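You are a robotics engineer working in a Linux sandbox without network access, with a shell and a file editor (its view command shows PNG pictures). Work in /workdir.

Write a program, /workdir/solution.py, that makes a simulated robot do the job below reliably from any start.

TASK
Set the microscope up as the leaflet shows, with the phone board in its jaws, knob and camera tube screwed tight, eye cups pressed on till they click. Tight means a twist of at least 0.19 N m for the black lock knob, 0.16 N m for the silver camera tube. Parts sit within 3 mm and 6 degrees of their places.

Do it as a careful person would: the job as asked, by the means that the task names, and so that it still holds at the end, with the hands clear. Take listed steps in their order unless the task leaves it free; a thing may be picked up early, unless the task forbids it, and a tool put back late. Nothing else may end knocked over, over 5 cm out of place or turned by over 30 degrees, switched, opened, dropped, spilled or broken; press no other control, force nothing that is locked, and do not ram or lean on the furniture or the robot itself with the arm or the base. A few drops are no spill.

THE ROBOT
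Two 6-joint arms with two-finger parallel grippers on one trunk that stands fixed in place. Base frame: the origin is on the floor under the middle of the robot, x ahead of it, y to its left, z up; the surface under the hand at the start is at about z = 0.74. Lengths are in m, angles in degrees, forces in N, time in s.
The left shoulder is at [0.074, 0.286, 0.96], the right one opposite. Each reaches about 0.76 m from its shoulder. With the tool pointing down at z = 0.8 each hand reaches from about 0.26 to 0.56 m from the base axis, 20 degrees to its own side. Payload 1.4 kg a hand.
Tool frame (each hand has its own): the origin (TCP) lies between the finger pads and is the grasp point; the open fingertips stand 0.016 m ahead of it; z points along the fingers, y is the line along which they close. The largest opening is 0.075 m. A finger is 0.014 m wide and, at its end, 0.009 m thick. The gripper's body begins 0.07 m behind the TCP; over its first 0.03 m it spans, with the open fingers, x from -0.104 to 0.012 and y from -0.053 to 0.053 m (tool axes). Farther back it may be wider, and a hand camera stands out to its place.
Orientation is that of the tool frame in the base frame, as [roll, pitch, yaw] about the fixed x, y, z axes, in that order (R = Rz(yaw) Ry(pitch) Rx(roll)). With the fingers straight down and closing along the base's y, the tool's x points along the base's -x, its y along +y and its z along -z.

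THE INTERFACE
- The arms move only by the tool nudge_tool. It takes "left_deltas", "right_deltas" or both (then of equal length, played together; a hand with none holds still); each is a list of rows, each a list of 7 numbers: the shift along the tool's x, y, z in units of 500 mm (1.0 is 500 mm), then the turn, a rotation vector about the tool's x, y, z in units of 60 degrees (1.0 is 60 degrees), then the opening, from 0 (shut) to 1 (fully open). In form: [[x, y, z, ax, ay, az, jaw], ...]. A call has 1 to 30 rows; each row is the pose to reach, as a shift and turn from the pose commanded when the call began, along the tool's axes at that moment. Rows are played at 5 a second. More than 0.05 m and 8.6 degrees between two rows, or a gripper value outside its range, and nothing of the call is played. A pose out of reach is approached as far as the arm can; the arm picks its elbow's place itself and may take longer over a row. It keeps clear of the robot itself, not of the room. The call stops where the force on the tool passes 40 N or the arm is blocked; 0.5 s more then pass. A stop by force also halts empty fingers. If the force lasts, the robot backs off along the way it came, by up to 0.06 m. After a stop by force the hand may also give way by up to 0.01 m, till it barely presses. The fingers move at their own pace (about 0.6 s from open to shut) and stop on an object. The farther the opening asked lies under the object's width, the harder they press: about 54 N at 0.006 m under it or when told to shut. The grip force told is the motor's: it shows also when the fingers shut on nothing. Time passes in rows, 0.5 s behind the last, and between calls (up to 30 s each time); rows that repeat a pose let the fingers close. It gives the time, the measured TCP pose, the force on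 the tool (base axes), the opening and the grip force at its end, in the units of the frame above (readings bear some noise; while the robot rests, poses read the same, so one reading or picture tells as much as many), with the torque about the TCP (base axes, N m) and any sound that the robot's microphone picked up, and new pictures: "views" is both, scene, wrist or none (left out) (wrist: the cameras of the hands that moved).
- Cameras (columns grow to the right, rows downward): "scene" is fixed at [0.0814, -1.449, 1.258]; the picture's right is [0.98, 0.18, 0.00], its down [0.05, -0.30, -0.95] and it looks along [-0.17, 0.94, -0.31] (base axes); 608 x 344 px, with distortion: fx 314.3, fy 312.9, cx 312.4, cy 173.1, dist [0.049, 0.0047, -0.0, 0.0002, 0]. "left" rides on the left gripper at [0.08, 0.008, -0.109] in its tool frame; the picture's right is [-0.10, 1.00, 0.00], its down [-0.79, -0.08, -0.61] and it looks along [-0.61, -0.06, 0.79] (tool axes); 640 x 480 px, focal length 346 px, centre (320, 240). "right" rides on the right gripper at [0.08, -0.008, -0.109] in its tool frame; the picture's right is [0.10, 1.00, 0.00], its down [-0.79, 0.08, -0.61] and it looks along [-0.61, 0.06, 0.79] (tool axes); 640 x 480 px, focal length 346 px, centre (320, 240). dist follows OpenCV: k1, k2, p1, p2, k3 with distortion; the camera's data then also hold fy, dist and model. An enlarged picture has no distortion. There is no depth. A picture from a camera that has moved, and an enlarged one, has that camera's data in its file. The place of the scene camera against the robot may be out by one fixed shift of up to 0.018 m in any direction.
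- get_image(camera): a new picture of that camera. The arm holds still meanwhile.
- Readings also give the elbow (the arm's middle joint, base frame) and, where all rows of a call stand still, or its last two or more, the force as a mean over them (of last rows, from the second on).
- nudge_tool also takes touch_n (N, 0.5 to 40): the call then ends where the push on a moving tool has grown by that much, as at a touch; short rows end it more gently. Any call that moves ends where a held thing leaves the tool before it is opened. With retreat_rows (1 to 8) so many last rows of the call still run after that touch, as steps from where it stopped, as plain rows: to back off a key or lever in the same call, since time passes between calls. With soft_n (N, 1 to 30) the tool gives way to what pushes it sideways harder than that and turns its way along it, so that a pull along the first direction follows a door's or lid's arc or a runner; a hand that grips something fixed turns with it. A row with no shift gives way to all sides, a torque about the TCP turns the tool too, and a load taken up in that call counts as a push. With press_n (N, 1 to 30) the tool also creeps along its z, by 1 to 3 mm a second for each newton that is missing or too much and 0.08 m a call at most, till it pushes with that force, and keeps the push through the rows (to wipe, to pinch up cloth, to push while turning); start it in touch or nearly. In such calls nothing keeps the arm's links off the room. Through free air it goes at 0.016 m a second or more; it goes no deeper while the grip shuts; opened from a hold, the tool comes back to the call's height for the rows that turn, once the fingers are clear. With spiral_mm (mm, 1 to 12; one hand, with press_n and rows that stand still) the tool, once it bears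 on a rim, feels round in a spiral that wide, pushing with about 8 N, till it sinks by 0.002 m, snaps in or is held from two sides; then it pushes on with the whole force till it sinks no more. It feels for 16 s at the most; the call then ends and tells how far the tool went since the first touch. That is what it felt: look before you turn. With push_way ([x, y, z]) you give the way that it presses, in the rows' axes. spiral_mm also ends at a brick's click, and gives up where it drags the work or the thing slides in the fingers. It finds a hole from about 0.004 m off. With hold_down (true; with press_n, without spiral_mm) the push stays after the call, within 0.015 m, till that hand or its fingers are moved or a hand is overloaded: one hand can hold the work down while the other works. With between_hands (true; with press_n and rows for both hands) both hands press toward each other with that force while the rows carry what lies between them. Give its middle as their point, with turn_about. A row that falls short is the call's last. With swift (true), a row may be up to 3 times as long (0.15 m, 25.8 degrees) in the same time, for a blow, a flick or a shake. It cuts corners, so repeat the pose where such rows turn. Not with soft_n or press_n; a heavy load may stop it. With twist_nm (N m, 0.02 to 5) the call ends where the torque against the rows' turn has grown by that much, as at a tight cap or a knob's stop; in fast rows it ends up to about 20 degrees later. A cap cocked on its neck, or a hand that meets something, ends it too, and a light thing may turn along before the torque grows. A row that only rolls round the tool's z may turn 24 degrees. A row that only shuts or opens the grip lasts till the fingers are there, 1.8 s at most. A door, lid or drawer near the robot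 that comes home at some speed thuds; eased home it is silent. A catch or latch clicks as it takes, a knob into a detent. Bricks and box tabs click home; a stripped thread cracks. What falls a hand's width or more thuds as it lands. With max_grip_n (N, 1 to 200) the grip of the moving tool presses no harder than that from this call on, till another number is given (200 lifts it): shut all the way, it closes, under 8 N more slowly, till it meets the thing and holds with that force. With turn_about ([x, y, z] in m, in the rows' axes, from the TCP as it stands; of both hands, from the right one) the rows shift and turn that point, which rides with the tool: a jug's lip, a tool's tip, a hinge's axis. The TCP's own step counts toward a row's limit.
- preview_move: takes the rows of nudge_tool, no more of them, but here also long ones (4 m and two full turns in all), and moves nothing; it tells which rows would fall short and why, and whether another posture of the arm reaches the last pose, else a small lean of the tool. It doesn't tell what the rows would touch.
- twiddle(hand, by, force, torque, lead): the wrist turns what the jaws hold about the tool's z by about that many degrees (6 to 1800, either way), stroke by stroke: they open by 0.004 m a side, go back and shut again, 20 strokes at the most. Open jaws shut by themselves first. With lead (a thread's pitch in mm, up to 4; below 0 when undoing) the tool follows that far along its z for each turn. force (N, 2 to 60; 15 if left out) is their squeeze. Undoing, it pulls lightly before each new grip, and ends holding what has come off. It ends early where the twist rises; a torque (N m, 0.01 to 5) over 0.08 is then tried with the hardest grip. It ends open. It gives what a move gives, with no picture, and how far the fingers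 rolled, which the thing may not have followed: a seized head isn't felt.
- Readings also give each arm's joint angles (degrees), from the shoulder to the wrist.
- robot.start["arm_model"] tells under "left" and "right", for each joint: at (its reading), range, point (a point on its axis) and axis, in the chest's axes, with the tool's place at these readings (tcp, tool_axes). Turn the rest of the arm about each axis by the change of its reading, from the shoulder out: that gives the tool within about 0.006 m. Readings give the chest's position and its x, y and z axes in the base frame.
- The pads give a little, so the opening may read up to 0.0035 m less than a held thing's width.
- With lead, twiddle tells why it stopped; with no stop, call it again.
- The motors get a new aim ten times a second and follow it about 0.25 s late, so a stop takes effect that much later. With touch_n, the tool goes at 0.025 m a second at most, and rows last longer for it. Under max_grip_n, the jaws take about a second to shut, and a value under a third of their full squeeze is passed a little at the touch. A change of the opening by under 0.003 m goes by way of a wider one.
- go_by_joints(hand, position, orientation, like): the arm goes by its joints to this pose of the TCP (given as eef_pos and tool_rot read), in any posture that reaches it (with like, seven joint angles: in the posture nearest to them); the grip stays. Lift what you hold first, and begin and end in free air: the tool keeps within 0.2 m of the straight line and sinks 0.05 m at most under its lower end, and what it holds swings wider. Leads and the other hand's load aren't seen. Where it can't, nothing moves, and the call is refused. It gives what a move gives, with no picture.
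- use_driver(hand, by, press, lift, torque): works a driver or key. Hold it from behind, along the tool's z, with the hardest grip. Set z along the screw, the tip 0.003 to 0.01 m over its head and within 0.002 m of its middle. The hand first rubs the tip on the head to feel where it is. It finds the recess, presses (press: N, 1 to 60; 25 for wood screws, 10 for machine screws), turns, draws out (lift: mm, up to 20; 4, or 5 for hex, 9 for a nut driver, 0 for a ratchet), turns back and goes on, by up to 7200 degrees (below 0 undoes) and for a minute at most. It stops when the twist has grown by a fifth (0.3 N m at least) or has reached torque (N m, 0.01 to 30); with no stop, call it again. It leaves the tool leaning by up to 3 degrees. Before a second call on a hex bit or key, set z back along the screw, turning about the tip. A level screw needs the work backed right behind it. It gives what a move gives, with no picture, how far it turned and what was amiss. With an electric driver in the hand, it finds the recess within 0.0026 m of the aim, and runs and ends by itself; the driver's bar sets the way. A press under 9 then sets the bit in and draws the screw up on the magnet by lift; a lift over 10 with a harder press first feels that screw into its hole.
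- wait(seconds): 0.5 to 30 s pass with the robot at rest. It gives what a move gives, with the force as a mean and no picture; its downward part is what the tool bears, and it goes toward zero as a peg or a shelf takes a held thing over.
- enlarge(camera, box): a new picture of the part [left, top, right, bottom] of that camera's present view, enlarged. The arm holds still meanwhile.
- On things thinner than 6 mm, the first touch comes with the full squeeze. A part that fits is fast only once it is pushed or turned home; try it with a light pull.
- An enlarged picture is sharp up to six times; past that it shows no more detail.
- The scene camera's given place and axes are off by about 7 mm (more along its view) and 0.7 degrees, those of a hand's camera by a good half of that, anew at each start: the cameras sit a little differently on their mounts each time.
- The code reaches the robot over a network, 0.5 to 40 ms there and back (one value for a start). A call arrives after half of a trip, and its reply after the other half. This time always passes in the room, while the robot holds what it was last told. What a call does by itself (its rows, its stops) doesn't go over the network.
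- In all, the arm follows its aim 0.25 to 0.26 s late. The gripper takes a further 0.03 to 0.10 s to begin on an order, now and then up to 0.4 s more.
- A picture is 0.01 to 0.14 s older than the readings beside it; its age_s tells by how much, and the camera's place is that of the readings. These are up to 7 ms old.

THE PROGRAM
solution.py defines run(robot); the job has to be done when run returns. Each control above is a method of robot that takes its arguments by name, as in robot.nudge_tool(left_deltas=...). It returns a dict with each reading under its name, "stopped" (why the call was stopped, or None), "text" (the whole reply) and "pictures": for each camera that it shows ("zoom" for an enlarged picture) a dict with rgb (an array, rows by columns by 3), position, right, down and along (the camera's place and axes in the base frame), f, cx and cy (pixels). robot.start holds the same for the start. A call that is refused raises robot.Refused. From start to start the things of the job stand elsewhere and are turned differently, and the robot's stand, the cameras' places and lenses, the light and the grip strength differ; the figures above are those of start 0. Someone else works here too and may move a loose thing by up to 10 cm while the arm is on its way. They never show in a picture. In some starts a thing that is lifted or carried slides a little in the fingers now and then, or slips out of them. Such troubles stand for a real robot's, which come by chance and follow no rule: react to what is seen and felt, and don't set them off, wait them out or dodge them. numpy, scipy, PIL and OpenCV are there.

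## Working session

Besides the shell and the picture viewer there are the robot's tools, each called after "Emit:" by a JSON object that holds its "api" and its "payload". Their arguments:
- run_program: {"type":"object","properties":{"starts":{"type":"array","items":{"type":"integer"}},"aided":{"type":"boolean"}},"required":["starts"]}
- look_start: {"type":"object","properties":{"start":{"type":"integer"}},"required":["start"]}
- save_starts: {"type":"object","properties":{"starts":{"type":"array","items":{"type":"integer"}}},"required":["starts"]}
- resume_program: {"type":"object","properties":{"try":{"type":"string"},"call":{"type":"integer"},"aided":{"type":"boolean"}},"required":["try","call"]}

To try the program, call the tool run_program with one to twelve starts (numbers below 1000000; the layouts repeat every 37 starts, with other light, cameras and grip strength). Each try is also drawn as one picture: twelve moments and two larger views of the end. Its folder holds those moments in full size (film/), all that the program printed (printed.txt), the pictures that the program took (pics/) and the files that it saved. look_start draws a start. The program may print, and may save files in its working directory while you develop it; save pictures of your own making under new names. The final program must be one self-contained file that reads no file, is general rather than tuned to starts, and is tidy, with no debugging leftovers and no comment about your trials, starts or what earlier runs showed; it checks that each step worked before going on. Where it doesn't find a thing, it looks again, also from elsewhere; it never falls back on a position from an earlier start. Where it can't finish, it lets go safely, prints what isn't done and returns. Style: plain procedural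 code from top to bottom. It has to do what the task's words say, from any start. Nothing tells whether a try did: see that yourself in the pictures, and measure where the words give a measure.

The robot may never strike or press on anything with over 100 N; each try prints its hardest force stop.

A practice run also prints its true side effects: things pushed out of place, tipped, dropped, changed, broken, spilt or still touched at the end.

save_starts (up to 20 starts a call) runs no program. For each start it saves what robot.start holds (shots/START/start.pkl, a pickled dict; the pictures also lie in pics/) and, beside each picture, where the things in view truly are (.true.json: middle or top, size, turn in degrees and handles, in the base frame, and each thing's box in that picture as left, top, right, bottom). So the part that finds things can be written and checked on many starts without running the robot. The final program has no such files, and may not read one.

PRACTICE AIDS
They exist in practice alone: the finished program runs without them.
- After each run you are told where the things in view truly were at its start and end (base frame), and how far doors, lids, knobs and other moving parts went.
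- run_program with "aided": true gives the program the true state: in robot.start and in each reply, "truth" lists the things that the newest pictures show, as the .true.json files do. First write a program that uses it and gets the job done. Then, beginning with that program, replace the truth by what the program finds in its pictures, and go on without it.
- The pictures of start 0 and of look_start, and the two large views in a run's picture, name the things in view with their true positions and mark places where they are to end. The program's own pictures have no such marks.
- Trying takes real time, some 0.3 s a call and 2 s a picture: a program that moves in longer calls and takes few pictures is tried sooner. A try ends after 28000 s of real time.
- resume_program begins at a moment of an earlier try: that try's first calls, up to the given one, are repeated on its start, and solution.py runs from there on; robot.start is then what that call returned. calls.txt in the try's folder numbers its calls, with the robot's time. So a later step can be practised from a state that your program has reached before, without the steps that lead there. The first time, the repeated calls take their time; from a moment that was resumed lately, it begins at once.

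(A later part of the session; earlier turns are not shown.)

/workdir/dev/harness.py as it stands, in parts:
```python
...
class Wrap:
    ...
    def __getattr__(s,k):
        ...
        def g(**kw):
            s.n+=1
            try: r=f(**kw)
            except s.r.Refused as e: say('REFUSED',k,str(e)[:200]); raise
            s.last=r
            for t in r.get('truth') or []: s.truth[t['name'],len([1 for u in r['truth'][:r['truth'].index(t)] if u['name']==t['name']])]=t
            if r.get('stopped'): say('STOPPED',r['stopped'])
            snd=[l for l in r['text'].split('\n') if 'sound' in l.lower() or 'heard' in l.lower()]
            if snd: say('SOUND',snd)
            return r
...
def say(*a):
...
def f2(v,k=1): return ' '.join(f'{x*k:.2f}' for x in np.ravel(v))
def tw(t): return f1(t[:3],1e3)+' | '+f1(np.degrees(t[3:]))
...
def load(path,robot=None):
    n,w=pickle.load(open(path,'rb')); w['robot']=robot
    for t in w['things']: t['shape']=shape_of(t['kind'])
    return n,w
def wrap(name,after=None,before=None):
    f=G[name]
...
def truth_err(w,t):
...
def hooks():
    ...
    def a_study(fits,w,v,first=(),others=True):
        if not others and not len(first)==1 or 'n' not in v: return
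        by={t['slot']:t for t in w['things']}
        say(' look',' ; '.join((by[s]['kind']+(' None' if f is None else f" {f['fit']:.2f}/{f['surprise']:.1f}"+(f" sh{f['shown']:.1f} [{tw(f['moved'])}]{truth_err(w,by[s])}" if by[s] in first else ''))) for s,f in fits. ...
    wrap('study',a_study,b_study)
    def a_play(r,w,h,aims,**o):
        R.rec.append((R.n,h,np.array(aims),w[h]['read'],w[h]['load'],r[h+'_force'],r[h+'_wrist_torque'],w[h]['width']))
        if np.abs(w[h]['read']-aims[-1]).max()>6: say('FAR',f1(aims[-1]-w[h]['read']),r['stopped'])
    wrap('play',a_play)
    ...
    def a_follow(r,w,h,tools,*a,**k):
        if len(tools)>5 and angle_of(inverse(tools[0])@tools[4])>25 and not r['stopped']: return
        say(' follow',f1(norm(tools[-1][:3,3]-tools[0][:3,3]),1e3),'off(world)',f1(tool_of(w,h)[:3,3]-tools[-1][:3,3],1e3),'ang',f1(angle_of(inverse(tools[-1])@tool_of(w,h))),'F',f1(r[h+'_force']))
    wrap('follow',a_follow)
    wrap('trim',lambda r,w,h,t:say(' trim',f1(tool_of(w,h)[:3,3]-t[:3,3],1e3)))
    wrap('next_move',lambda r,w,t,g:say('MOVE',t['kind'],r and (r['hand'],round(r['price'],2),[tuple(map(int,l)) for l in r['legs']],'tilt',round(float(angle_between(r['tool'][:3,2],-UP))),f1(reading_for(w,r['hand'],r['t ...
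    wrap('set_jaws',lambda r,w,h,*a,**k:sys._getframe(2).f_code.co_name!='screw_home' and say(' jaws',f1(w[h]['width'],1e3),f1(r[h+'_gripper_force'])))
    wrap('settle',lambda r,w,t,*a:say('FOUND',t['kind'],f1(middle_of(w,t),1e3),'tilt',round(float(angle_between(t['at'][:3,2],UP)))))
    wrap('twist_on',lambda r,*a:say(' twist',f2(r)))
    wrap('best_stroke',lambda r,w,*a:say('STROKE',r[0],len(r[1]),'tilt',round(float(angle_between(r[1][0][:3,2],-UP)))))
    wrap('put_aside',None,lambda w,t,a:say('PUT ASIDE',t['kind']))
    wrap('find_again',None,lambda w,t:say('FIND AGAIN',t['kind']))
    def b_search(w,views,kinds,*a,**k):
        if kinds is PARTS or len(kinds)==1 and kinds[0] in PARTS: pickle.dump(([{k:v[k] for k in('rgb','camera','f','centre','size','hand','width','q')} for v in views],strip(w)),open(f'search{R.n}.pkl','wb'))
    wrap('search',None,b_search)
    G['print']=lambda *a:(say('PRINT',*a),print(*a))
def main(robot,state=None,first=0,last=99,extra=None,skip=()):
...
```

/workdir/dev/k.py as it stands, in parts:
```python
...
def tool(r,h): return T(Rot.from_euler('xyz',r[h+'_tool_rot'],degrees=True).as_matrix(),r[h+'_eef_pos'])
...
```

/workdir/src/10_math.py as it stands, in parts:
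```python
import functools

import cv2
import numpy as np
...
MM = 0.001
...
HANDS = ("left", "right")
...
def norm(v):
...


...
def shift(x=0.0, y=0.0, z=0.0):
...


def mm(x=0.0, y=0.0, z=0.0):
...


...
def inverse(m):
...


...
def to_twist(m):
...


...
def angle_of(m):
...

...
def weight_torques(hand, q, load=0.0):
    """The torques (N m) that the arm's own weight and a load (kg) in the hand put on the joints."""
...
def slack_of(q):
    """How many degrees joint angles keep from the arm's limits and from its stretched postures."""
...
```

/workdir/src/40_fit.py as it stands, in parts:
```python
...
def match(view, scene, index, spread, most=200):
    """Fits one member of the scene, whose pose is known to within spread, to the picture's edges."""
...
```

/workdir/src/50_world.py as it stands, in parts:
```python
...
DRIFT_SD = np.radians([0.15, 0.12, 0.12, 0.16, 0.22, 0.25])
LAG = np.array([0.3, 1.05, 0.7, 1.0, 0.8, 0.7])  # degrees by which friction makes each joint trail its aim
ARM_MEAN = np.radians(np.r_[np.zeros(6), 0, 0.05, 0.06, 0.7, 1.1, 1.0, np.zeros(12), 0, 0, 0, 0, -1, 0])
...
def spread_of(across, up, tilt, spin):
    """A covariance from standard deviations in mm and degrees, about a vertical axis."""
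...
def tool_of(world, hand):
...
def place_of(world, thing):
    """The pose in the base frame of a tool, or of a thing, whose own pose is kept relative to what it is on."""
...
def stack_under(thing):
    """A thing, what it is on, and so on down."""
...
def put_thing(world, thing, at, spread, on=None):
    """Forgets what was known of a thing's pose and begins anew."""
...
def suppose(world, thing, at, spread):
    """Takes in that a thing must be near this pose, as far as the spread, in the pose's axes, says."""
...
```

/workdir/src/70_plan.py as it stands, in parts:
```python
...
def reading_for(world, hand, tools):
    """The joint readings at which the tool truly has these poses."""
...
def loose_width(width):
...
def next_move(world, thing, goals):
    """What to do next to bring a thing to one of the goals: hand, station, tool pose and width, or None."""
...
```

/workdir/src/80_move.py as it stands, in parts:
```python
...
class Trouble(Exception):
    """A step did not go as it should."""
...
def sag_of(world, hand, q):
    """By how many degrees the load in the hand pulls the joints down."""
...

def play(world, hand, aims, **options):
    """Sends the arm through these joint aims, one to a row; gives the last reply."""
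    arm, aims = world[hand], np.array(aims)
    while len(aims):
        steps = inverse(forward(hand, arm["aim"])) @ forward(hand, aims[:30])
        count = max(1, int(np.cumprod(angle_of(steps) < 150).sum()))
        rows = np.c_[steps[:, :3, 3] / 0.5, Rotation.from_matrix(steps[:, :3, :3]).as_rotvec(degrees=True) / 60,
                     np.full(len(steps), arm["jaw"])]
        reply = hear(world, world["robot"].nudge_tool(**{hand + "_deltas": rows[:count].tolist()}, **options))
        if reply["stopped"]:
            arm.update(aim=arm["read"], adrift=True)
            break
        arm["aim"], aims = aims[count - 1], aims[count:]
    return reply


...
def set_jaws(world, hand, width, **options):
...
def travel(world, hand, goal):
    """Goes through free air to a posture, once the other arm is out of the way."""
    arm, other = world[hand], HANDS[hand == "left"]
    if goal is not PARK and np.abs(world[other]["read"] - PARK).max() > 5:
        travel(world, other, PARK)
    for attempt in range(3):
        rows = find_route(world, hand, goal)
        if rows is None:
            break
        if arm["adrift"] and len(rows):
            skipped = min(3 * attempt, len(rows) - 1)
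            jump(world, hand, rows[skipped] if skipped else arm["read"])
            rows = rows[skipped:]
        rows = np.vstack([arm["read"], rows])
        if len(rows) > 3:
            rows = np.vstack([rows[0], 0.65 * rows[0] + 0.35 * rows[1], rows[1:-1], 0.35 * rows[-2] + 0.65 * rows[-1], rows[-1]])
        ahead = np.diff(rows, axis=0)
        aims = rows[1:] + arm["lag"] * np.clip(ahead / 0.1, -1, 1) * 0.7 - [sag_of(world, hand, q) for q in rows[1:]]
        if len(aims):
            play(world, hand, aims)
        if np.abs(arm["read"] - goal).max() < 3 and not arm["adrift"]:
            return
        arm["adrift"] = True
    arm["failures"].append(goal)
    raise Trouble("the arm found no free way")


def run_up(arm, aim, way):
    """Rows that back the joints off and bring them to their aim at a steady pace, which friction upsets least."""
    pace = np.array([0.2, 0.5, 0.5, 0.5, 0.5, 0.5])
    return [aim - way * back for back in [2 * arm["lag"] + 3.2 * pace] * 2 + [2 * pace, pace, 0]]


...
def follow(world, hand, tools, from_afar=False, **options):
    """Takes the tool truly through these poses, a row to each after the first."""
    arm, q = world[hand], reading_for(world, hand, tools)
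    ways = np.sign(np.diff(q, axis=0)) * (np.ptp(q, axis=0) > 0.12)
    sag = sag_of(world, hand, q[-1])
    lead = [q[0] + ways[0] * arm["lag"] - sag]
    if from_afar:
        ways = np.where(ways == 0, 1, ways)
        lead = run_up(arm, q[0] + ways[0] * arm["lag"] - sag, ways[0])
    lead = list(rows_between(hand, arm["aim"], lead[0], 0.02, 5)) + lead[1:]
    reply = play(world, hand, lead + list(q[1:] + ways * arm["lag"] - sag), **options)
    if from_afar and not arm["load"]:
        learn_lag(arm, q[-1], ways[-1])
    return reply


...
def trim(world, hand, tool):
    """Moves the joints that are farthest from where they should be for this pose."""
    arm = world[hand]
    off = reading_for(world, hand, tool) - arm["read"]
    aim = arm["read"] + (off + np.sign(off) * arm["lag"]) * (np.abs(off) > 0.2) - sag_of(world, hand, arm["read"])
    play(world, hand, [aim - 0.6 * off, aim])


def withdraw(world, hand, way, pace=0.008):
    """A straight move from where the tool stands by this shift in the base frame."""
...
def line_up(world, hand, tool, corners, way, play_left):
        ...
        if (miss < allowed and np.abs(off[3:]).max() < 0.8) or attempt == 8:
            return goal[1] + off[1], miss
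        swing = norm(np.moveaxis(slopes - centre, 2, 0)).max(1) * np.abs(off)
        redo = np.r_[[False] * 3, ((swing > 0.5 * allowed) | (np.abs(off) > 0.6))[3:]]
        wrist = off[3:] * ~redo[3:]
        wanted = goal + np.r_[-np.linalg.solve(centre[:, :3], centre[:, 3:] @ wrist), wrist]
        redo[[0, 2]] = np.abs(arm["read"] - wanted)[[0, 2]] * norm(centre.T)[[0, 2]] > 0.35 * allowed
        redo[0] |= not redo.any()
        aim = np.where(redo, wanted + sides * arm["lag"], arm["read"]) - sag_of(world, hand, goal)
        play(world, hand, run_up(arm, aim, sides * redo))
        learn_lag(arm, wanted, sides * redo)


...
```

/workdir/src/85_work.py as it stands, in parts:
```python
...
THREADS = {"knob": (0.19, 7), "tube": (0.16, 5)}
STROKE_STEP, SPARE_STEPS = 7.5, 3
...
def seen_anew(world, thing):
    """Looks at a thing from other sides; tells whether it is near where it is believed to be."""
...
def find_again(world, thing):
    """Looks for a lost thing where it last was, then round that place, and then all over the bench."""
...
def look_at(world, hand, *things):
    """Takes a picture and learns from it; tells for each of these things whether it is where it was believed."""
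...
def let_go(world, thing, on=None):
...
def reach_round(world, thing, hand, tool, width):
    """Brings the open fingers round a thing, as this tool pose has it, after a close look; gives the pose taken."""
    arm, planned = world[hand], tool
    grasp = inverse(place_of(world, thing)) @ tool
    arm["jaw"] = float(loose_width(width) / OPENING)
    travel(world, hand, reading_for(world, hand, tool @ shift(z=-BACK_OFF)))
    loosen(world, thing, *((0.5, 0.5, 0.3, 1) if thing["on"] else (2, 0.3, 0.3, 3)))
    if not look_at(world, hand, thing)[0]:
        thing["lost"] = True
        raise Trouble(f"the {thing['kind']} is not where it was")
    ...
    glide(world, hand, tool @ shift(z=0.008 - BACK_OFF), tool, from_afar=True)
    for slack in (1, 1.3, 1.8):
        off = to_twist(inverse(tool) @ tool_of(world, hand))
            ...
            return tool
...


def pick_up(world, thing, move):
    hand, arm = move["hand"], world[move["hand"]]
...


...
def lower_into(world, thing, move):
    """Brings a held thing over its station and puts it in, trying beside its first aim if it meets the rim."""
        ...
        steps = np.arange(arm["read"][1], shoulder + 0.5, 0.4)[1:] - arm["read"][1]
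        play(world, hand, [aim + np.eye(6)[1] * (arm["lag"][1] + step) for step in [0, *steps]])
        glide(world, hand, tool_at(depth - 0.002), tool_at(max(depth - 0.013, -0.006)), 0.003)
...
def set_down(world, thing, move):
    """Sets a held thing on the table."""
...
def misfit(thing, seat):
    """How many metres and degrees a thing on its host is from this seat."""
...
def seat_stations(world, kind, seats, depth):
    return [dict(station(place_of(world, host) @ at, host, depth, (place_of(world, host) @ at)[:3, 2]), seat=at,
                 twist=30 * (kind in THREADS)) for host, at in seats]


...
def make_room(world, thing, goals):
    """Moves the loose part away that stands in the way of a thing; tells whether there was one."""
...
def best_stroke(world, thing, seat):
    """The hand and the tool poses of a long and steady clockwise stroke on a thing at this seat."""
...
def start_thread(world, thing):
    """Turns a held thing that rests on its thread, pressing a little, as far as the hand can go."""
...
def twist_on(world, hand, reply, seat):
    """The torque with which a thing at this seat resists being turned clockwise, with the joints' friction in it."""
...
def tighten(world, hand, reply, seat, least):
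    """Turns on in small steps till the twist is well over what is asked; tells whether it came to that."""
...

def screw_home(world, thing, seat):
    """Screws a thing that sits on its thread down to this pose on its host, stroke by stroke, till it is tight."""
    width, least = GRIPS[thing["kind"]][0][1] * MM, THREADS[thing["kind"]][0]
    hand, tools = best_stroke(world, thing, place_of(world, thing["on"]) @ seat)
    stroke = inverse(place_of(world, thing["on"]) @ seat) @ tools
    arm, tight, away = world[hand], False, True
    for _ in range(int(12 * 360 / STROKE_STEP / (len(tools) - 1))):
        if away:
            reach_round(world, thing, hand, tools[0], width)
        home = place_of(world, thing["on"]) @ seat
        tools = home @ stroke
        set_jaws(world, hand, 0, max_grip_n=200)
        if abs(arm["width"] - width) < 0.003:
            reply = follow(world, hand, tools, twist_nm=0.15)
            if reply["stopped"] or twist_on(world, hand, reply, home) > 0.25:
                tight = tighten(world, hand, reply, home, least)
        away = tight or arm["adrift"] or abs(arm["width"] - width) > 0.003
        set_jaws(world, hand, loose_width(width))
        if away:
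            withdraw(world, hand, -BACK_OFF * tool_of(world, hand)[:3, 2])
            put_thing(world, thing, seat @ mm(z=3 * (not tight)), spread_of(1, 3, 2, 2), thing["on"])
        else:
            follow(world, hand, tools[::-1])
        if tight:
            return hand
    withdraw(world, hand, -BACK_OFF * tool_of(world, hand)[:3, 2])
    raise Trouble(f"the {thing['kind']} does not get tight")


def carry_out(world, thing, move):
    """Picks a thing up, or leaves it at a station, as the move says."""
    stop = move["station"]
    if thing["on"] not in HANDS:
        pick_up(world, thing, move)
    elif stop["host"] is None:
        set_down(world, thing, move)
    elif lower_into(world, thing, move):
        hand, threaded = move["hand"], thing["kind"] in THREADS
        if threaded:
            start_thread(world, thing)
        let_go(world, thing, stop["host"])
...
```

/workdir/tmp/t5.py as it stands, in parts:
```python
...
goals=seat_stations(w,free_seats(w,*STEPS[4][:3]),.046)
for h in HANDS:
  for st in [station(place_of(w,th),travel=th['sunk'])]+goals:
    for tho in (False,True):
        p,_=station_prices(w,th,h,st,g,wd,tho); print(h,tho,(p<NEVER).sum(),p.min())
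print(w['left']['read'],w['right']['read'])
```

```bash
cd /workdir && python - <<'E'
s=open('src/80_move.py').read()
s=s.replace('''def play(world, hand, aims, **options):''','''def lag_of(world, hand, q):
    """By how many degrees the joints trail their aims; their friction grows with the weight that they bear."""
    torques = np.abs(weight_torques(hand, q, world[hand]["load"]))
    return world[hand]["lag"] + np.array([0, 0.09, 0.1, 0, 0, 0]) * torques


def play(world, hand, aims, **options):''')
s=s.replace('aims = rows[1:] + arm["lag"] * np.clip','aims = rows[1:] + lag_of(world, hand, goal) * np.clip')
s=s.replace('def run_up(arm, aim, way):','def run_up(lag, aim, way):').replace('[2 * arm["lag"] + 3.2 * pace]','[2 * lag + 3.2 * pace]')
s=s.replace('''    sag = sag_of(world, hand, q[-1])
    lead = [q[0] + ways[0] * arm["lag"] - sag]''','''    sag, lag = sag_of(world, hand, q[-1]), lag_of(world, hand, q[-1])
    lead = [q[0] + ways[0] * lag - sag]''')
s=s.replace('lead = run_up(arm, q[0] + ways[0] * arm["lag"] - sag, ways[0])','lead = run_up(lag, q[0] + ways[0] * lag - sag, ways[0])')
s=s.replace('q[1:] + ways * arm["lag"] - sag','q[1:] + ways * lag - sag')
s=s.replace('(off + np.sign(off) * arm["lag"]) *','(off + np.sign(off) * lag_of(world, hand, arm["read"])) *')
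s=s.replace('''        aim = np.where(redo, wanted + sides * arm["lag"], arm["read"]) - sag_of(world, hand, goal)
        play(world, hand, run_up(arm, aim, sides * redo))''','''        lag = lag_of(world, hand, goal)
        aim = np.where(redo, wanted + sides * lag, arm["read"]) - sag_of(world, hand, goal)
        play(world, hand, run_up(lag, aim, sides * redo))''')
open('src/80_move.py','w').write(s)
s=open('src/50_world.py').read()
s=s.replace('LAG = np.array([0.3, 1.05, 0.7, 1.0, 0.8, 0.7])  # degrees by which friction makes each joint trail its aim','LAG = np.array([0.33, 0.42, 0.3, 1.0, 0.8, 0.7])  # degrees by which friction makes each unloaded joint trail its aim')
open('src/50_world.py','w').write(s)
s=open('dev/harness.py').read()
s=s.replace("    return n,w\n","    for h in HANDS:\n        if w[h]['lag'][1]>.8: w[h]['lag']=LAG.copy()\n    return n,w\n")
open('dev/harness.py','w').write(s)

s=open('src/85_work.py').read()
s=s.replace('(arm["lag"][1] + step)','(lag_of(world, hand, arm["read"])[1] + step)')
old=s[s.index("    for slack in (1, 1.3, 1.8):"):s.index("def pick_up(")]
s=s.replace(old,'''    for slack in (1, 1.3, 2.4):
        off = to_twist(inverse(tool) @ tool_of(world, hand))
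        if (np.abs(off[:3]) < slack * np.array([0.002, 0.002, 0.0014])).all():
            return tool
        if slack > 2 or norm(off[:3]) > 0.008:
            arm["failures"].append(arm["read"])
            withdraw(world, hand, -BACK_OFF * tool[:3, 2])
            thing["lost"] = True
            raise Trouble(f"the fingers did not get round the {thing['kind']}")
        trim(world, hand, tool)


''')
old=s[s.index("def screw_home("):]
new='''def screw_home(world, thing, seat):
    """Screws a thing that sits on its thread down to this pose on its host, stroke by stroke, till it is tight."""
    host, width, least = thing["on"], GRIPS[thing["kind"]][0][1] * MM, THREADS[thing["kind"]][0]
    hand, tools = best_stroke(world, thing, place_of(world, host) @ seat)
    entry = slack_of(reading_for(world, hand, shift(z=0.007) @ tools @ shift(z=-BACK_OFF))).argmax()
    stroke = inverse(place_of(world, host) @ seat) @ tools
    arm, tight, away = world[hand], False, True
    for strokes_left in range(int(10 * 360 / STROKE_STEP / (len(tools) - 1)), -1, -1):
        if away:
            reach_round(world, thing, hand, shift(z=thing["at"][2, 3] - seat[2, 3]) @ tools[entry], width)
        home = place_of(world, host) @ seat
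        tools = home @ stroke
        glide_round(world, hand, tools, 0)
        set_jaws(world, hand, 0, max_grip_n=200)
        gripped = abs(arm["width"] - width) < 0.003
        if gripped:
            reply = follow(world, hand, tools, twist_nm=0.33)
            if reply["stopped"] or twist_on(world, hand, reply, home) > 0.25:
                tight = tighten(world, hand, reply, home, least)
        away = tight or arm["adrift"] or not gripped or not strokes_left
        set_jaws(world, hand, loose_width(width))
        if away:
            glide_round(world, hand, tools, entry)
            withdraw(world, hand, -BACK_OFF * tool_of(world, hand)[:3, 2])
            put_thing(world, thing, seat @ mm(z=3 * (not tight)), spread_of(1, 3, 2, 2), host)
        if tight:
            return check_place(world, thing, hand)
    raise Trouble(f"the {thing['kind']} does not get tight")


def glide_round(world, hand, tools, last):
    """Follows a row of tool poses from the one that the tool is nearest to up to the one with this number."""
    first = angle_of(inverse(tool_of(world, hand)) @ tools).argmin()
    if first != last:
        follow(world, hand, tools[np.linspace(first, last, abs(first - last) + 1).astype(int)])


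def check_place(world, thing, hand):
    """Looks at a thing that has just been let go."""
    thing["lost"] = not (look_at(world, hand, thing)[0] or seen_anew(world, thing))


def carry_out(world, thing, move):
    """Picks a thing up, or leaves it at a station, as the move says."""
    stop = move["station"]
    if thing["on"] not in HANDS:
        pick_up(world, thing, move)
    elif stop["host"] is None:
        set_down(world, thing, move)
    elif lower_into(world, thing, move):
        if thing["kind"] in THREADS:
            start_thread(world, thing)
        let_go(world, thing, stop["host"])
        put_thing(world, thing, inverse(place_of(world, stop["host"])) @ stop["at"], spread_of(1, 1.5, 2, 2), stop["host"])
        thing["sunk"] = stop["travel"]
        check_place(world, thing, move["hand"])
    else:
        raise Trouble(f"the {thing['kind']} did not go in")


def sits_at(thing, host, seat):
    """Whether a thing is at this seat; one with a thread may be anywhere along it."""
    if thing["lost"] or thing["on"] is not host:
        return False
    if thing["kind"] in THREADS:
        gap, angle = misfit(thing, seat @ shift(z=(inverse(seat) @ thing["at"])[2, 3]))
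        return gap < 0.003 and angle < 6
    gap, angle = misfit(thing, seat)
    return gap < 0.002 and angle < 4


def make_fast(world, thing, seat):
    """Tightens a thing that is at its seat, if it has a thread, and counts it as fitted."""
    if thing["kind"] in THREADS:
        seat = seat @ mm(z=-THREADS[thing["kind"]][1])
        screw_home(world, thing, seat)
        if thing["lost"] or misfit(thing, seat)[0] > 0.003:
            raise Trouble(f"the {thing['kind']} is tight but not home")
    suppose(world, thing, seat, spread_of(0.3, 0.2, 0.3, 0.4))
    thing["fitted"] = True


def fit_one(world, parts, seats, depth):
    """Brings one of these parts to one of these seats, each a host and a pose on it, changing the grip if need be."""
    for _ in range(10):
        for thing in [stack_under(seats[0][0])[-1], *parts]:
            if thing["lost"]:
                find_again(world, thing)
        for thing, (host, seat) in itertools.product(parts, seats):
            if sits_at(thing, host, seat):
                return make_fast(world, thing, seat)
        goals = seat_stations(world, parts[0]["kind"], seats, depth)
        for thing in [t for t in parts if t["on"] in HANDS] or parts:
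            if move := next_move(world, thing, goals):
                carry_out(world, thing, move)
                parts = [thing]
                break
        else:
            if not make_room(world, thing, goals):
                raise Trouble(f"no way was found to bring the {thing['kind']} to its place")
    raise Trouble(f"the {parts[0]['kind']} did not get to its place")
'''
s=s.replace(old,new)
s=s.replace('''[:3, 2]), seat=at,
                 twist=30''','''[:3, 2]),
                 twist=30''')
open('src/85_work.py','w').write(s)
s=open('src/10_math.py').read()
s=s.replace("import functools\n","import functools\nimport itertools\n")
open('src/10_math.py','w').write(s)
s=open('dev/harness.py').read()
s=s.replace("lambda r,*a:say(' twist',f2(r))","lambda r,*a:say(' twist',f2(r))")
s=s.replace("if np.abs(w[h]['read']-aims[-1]).max()>6:","if np.abs(w[h]['read']-aims[-1]).max()>6 and not r['stopped']:")
s=s.replace("say('STOPPED',r['stopped'])","say('STOPPED',r['stopped'][:90])")
s=s.replace('''(f" sh{f['shown']:.1f} [{tw(f['moved'])}]{truth_err(w,by[s])}" if by[s] in first else '')''','''(f" [{tw(f['moved'])}]{truth_err(w,by[s])}" if by[s] in first and (not by[s]['fitted'] and by[s]['kind']!='base') else truth_err(w,by[s]) if by[s]['kind']=='base' else '')''')
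s=s.replace("if f or by[s] in first))","if by[s] in first))")
open('dev/harness.py','w').write(s)
E
cat > solution.py <<'E'
import sys; sys.path.insert(0,'/workdir/dev')
import harness
def run(robot): harness.main(robot,state='/workdir/runs/019_start2/s7.pkl',first=7,last=9)
E
```

```text
(no output)
```

Emit:
{"api": "resume_program", "payload": {"try": "019_start2", "call": 262, "aided": true}}

```text
start 2: the program ran to its end; ended at 994 s after 124 calls; force stops 0; side effects: ms head is still touched; picture: runs/026_start2/film.png
truly, at the start (base frame, m): microscope base middle [0.329, -0.06, 0.773], turned -89.0 degrees; white stage plate middle [0.253, -0.302, 0.745], turned -82.0 degrees; brown board jaw middle [0.275, 0.428, 0.753], turned -88.0 degrees; spot lamp middle [0.517, 0.141, 0.749], turned 64.0 degrees; brown board jaw middle [0.5, -0.012, 0.753], turned 176.0 degrees; spot lamp middle [0.613, 0.25, 0.749], turned -90.0 degrees; green phone board middle [0.278, -0.457, 0.754], turned -95.0 degrees; square column middle [0.554, 0.327, 0.817], turned -69.0 degrees; black spacer sleeve middle [0.628, -0.408, 0.764], turned 68.0 degrees; blue focus arm middle [0.437, -0.448, 0.765], turned -91.0 degrees; binocular body middle [0.401, -0.315, 0.802], turned 53.0 degrees; eyepiece middle [0.59, 0.019, 0.766], turned 22.0 degrees; eyepiece middle [0.574, -0.096, 0.766], turned 102.0 degrees; red eyepiece camera middle [0.524, 0.048, 0.768], turned -7.0 degrees; black lock knob middle [0.539, -0.233, 0.749], turned 39.0 degrees; rubber eye cup middle [0.495, 0.425, 0.747], turned -98.0 degrees
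truly, at the end (base frame, m): microscope base middle [0.329, -0.06, 0.773], turned -89.0 degrees; white stage plate middle [0.295, -0.061, 0.765], turned 90.0 degrees; brown board jaw middle [0.295, -0.022, 0.774], turned 91.0 degrees; brown board jaw middle [0.295, -0.1, 0.775], turned -91.0 degrees; green phone board middle [0.295, -0.061, 0.781], turned -90.0 degrees; black spacer sleeve middle [0.4, -0.059, 0.83], turned 90.0 degrees; blue focus arm middle [0.34, -0.059, 0.879], turned -89.0 degrees; binocular body middle [0.424, -0.322, 0.817], turned 151.0 degrees; eyepiece middle [0.574, -0.096, 0.766], turned 102.0 degrees; black lock knob middle [0.4, -0.059, 0.914], turned -102.0 degrees; silver camera tube middle [0.3, 0.336, 0.757], turned -110.0 degrees; board stand middle [0.278, -0.457, 0.746], turned -95.0 degrees; return label middle [0.421, 0.585, 0.815], turned -90.0 degrees; red mailer right inner wall middle [0.35, 0.723, 0.741], turned to 0.0 degrees (shut 90.0, open 0.0); label feeder middle [0.466, 0.585, 0.777], turned -90.0 degrees; red mailer right outer wall middle [0.35, 0.794, 0.741], turned to -0.0 degrees (shut 90.0, open 0.0)
truly, parts that move: red mailer right inner wall turns from 90 (shut) to 0 (open) degrees: 0 at the start, 0 to 0 on the way, 0 at the end; red mailer right outer wall turns from 90 (shut) to 0 (open) degrees: -0 at the start, -0 to -0 on the way, -0 at the end
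Trying again: the fingers did not get round the body.
Trying again: the fingers did not get round the body.
Trying again: the arm found no free way.
c/80_move.py", line 91, in travel
    raise Trouble("the arm found no free way")
lib.Trouble: the arm found no free way
```

```bash
cd /workdir && cat > dev/lg.py <<'E'
"""lg.py RUN [from_call] [to_call] : compact log"""
import sys,re
L=open(f'/workdir/runs/{sys.argv[1]}/log.txt').read().split('\n'); a=int(sys.argv[2]) if len(sys.argv)>2 else 0; b=int(sys.argv[3]) if len(sys.argv)>3 else 1e9
out=[];last=None;n=0
for l in L:
    m=re.match(r'\[(\d+) (\d+)s\] +(.*)',l)
    if m: n=int(m[1]); t=m[3].replace('np.float64','').replace("'",'')
    if not a<=n<=b: continue
    if not m: out.append(l[:200]); continue
    k=t.split(' ')[0]
    if k in('twist','h','trim','line_up','jaws','grip') and out: 
        out[-1]+=(' '+t.split(' ',1)[1] if k==last and k in('twist','h') else ' | '+t)
    else: out.append(f'{n} {t[:200]}')
    last=k
print('\n'.join(out))
E
python dev/lg.py 026_start2
```

```text
262 MOVE knob (right, (2.07), [(0, 1, 120), (1, 1, 120)], tilt, 0, 4.6 59.0 66.3 51.7 93.5 78.9)
265 look knob 0.71/0.8 [-0.9 -0.6 -0.0 | -0.0 -0.1 -1.6] err -5.2 -7.0 -0.8
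266 follow 37.0 off(world) 0.5 -0.7 0.6 ang 0.4 F 0.3 0.0 1.1 | jaws 36.3 53.8
268 follow 30.0 off(world) -3.6 -1.4 -4.2 ang 0.8 F -1.3 -0.1 -2.8 | grip (0.67, slid, 5.9)
269 look knob 0.68/1.1 [-1.0 2.1 -0.9 | 0.1 -0.6 -0.2] err -5.4 -5.7 0.4
269 MOVE knob (right, (0.83), [(1, 1, 240)], tilt, 1, 44.4 29.2 76.9 69.6 93.0 -93.6) | grip (0.56, slid, 2.2)
272 look base 0.71/1.3 err -4.1 -2.3 0.4 ; column 0.66/0.8 ; knob 0.56/0.9 [-0.4 0.7 -0.8 | 1.1 0.6 0.0] err -4.6 -2.6 -0.5 | line_up miss 0.30
275 follow 6.0 off(world) -0.8 -0.5 6.4 ang 0.3 F 3.3 4.6 8.1 | h 0.4 0.4 | jaws 48.0 0.0
278 follow 45.0 off(world) 4.8 3.6 -4.2 ang 1.8 F -5.2 -3.4 -1.9
279 look knob 0.63/1.1 [-0.2 -0.8 -0.6 | -0.6 -0.9 -0.4] err -4.2 -3.3 -0.0
279 STROKE right 24 tilt 0
281 look knob 0.55/0.5 [-0.0 -0.2 0.2 | -0.3 -0.2 -0.4] err -3.9 -3.3 0.1
282 follow 37.0 off(world) -0.1 -0.0 -0.5 ang 0.3 F 0.9 -0.6 1.7 | twist 0.04 0.08 0.07 0.06 0.07 0.07 0.07 0.05 0.07 0.06 0.07 0.56 0.56
355 follow 45.0 off(world) -1.5 -1.4 -4.0 ang 1.0 F -3.9 -4.0 -2.0
356 look knob 0.62/0.2 [0.1 -0.1 -0.1 | -0.3 0.2 0.2] err -4.1 -3.9 0.4
356 STATE s8 after knob
356 MOVE body (right, (5.07), [(0, 1, 130), (2, 1, 130), (2, 1, 3), (1, 1, 3)], tilt, 30, 5.6 11.3 135.8 6.2 113.2 36.6)
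359 look body 0.62/1.6 [-0.5 -3.3 1.2 | -0.2 -0.1 -0.5] err -6.9 -6.6 0.7
360 follow 37.0 off(world) -4.4 2.4 -2.3 ang 1.2 F -4.8 0.9 1.8 | trim -4.2 2.8 -2.0 | trim -4.3 2.1 -2.1
363 follow 45.0 off(world) -0.4 -1.1 -3.1 ang 0.5 F 0.4 -1.7 -2.2
363 PRINT Trying again: the fingers did not get round the body.
363 FIND AGAIN body
365 look 
367 look 
367 FOUND body 393.8 -320.1 802.0 tilt 0
367 look body 0.58/0.4 [-1.0 0.6 -0.3 | 0.1 0.1 -0.1] err -7.8 -5.4 0.0
367 look body 0.66/1.7 [2.1 -2.6 0.9 | -0.4 -0.2 0.1] err -6.9 -5.4 0.0
367 MOVE body (right, (5.28), [(0, 1, 368), (2, 1, 368), (2, 1, 3), (1, 1, 3)], tilt, 8, -0.6 21.6 118.6 30.7 97.8 35.0)
369 look body 0.64/0.6 [1.3 -0.7 -0.1 | -0.1 -0.0 0.2] err -5.8 -4.8 -0.0
370 follow 37.0 off(world) 9.4 -7.7 8.7 ang 3.0 F -2.1 -1.6 8.9
371 follow 45.0 off(world) -1.4 -0.2 -2.8 ang 0.7 F 0.5 -1.0 -2.9
371 PRINT Trying again: the fingers did not get round the body.
371 FIND AGAIN body
373 look 
375 look 
375 FOUND body 395.9 -319.7 802.0 tilt 0
375 look body 0.58/0.8 [-2.5 1.5 -0.4 | 0.1 0.2 0.1] err -7.8 -5.4 -0.0
375 look body 0.64/1.8 [2.2 -2.8 0.9 | -0.4 -0.2 0.1] err -6.9 -5.5 -0.0
375 MOVE body (right, (5.67), [(0, 1, 127), (7, 1, 127), (7, 1, 4), (1, 1, 4)], tilt, 53, 15.9 10.8 149.7 -20.0 134.6 40.8)
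377 look body 0.59/2.0 [1.0 -0.1 1.0 | 0.6 0.0 -0.1] err -6.4 -5.5 0.3
378 follow 37.0 off(world) -2.1 -0.3 -1.4 ang 0.2 F -3.7 0.8 4.1 | jaws 55.6 54.1
380 follow 30.0 off(world) -10.8 -0.6 -10.8 ang 2.6 F -0.7 -0.1 -9.7 | grip (0.50, slid, 9.8)
381 look body 0.51/1.9 [-0.2 -2.3 1.6 | 2.6 0.2 0.2] err -6.6 -6.9 1.8
381 MOVE body (right, (4.81), [(7, 1, 464), (7, 1, 4), (1, 1, 4)], tilt, 55, -20.7 26.2 124.6 15.6 38.0 -78.3)
384 FAR -0.3 -2.2 -1.9 -2.0 -6.2 -0.3 None
386 FAR -0.3 -2.1 -1.8 -1.6 -6.3 0.4 None
386 PRINT Trying again: the arm found no free way.
386 Traceback (most recent call last):
  File "/workdir/dev/harness.py", line 92, in main
    G['do_step'](w,*step); dump(w,f's{i+1}'); say(f'STATE s{i+1} after',step[0])
    ~~~~~~~~~~~~^^^^^^^^^
  File "/workdir/src/90_run.py", line 36, in do_step
    fit_one(world, parts, free_seats(world, kind, host_kind, poses), depth * MM)
    ~~~~~~~^^^^^^^^^^^^^^^^^^^^^^^^^^^^^^^^^^^^^^^^^^^^^^^^^^^^^^^^^^^^^^^^^^^^^
  File "/workdir/src/85_work.py", line 434, in fit_one
    carry_out(world, thing, move)
    ~~~~~~~~~^^^^^^^^^^^^^^^^^^^^
  File "/workdir/src/85_work.py", line 388, in carry_out
    set_down(world, thing, move)
    ~~~~~~~~^^^^^^^^^^^^^^^^^^^^
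  File "/workdir/src/85_work.py", line 238, in set_down
    travel(world, hand, reading_for(world, hand, shift(z=0.03) @ move["tool"]))
    ~~~~~~^^^^^^^^^^^^^^^^^^^^^^^^^^^^^^^^^^^^^^^^^^^^^^^^^^^^^^^^^^^^^^^^^^^^^
  File "/workdir/src/80_move.py", line 91, in travel
    raise Trouble("the arm found no free way")
lib.Trouble: the arm found no free way
```

```bash
cd /workdir && ls && wc -l src/*.py dev/*.py && ls runs | tail -30
```

```text
dev
pics
runs
shots
solution.py
src
start0
tmp
   163 src/10_math.py
   111 src/20_mesh.py
   118 src/30_parts.py
    92 src/35_kinds.py
   218 src/40_fit.py
   233 src/50_world.py
   292 src/60_search.py
   311 src/70_plan.py
   190 src/80_move.py
   440 src/85_work.py
    51 src/90_run.py
    27 dev/c1.py
    30 dev/c2.py
    15 dev/c3.py
    13 dev/c4.py
    96 dev/harness.py
    66 dev/k.py
    30 dev/kin0.py
    27 dev/lay.py
    15 dev/lg.py
    68 dev/lib.py
    32 dev/m1.py
    78 dev/m2.py
    71 dev/m3.py
    46 dev/meas.py
    16 dev/mock.py
    23 dev/sheet.py
    28 dev/show.py
    56 dev/survey0.py
    86 dev/x1.py
  3042 total
011_start12
011_start13
011_start14
011_start16
011_start2
011_start3
011_start4
011_start5
011_start7
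012_start0
012_start14
012_start2
012_start5
013_start0
013_start2
014_start0
015_start0
016_start0
016_start2
017_start0
017_start2
018_start2
019_start2
020_start2
021_start2
022_start2
023_start2
024_start2
025_start2
026_start2
```

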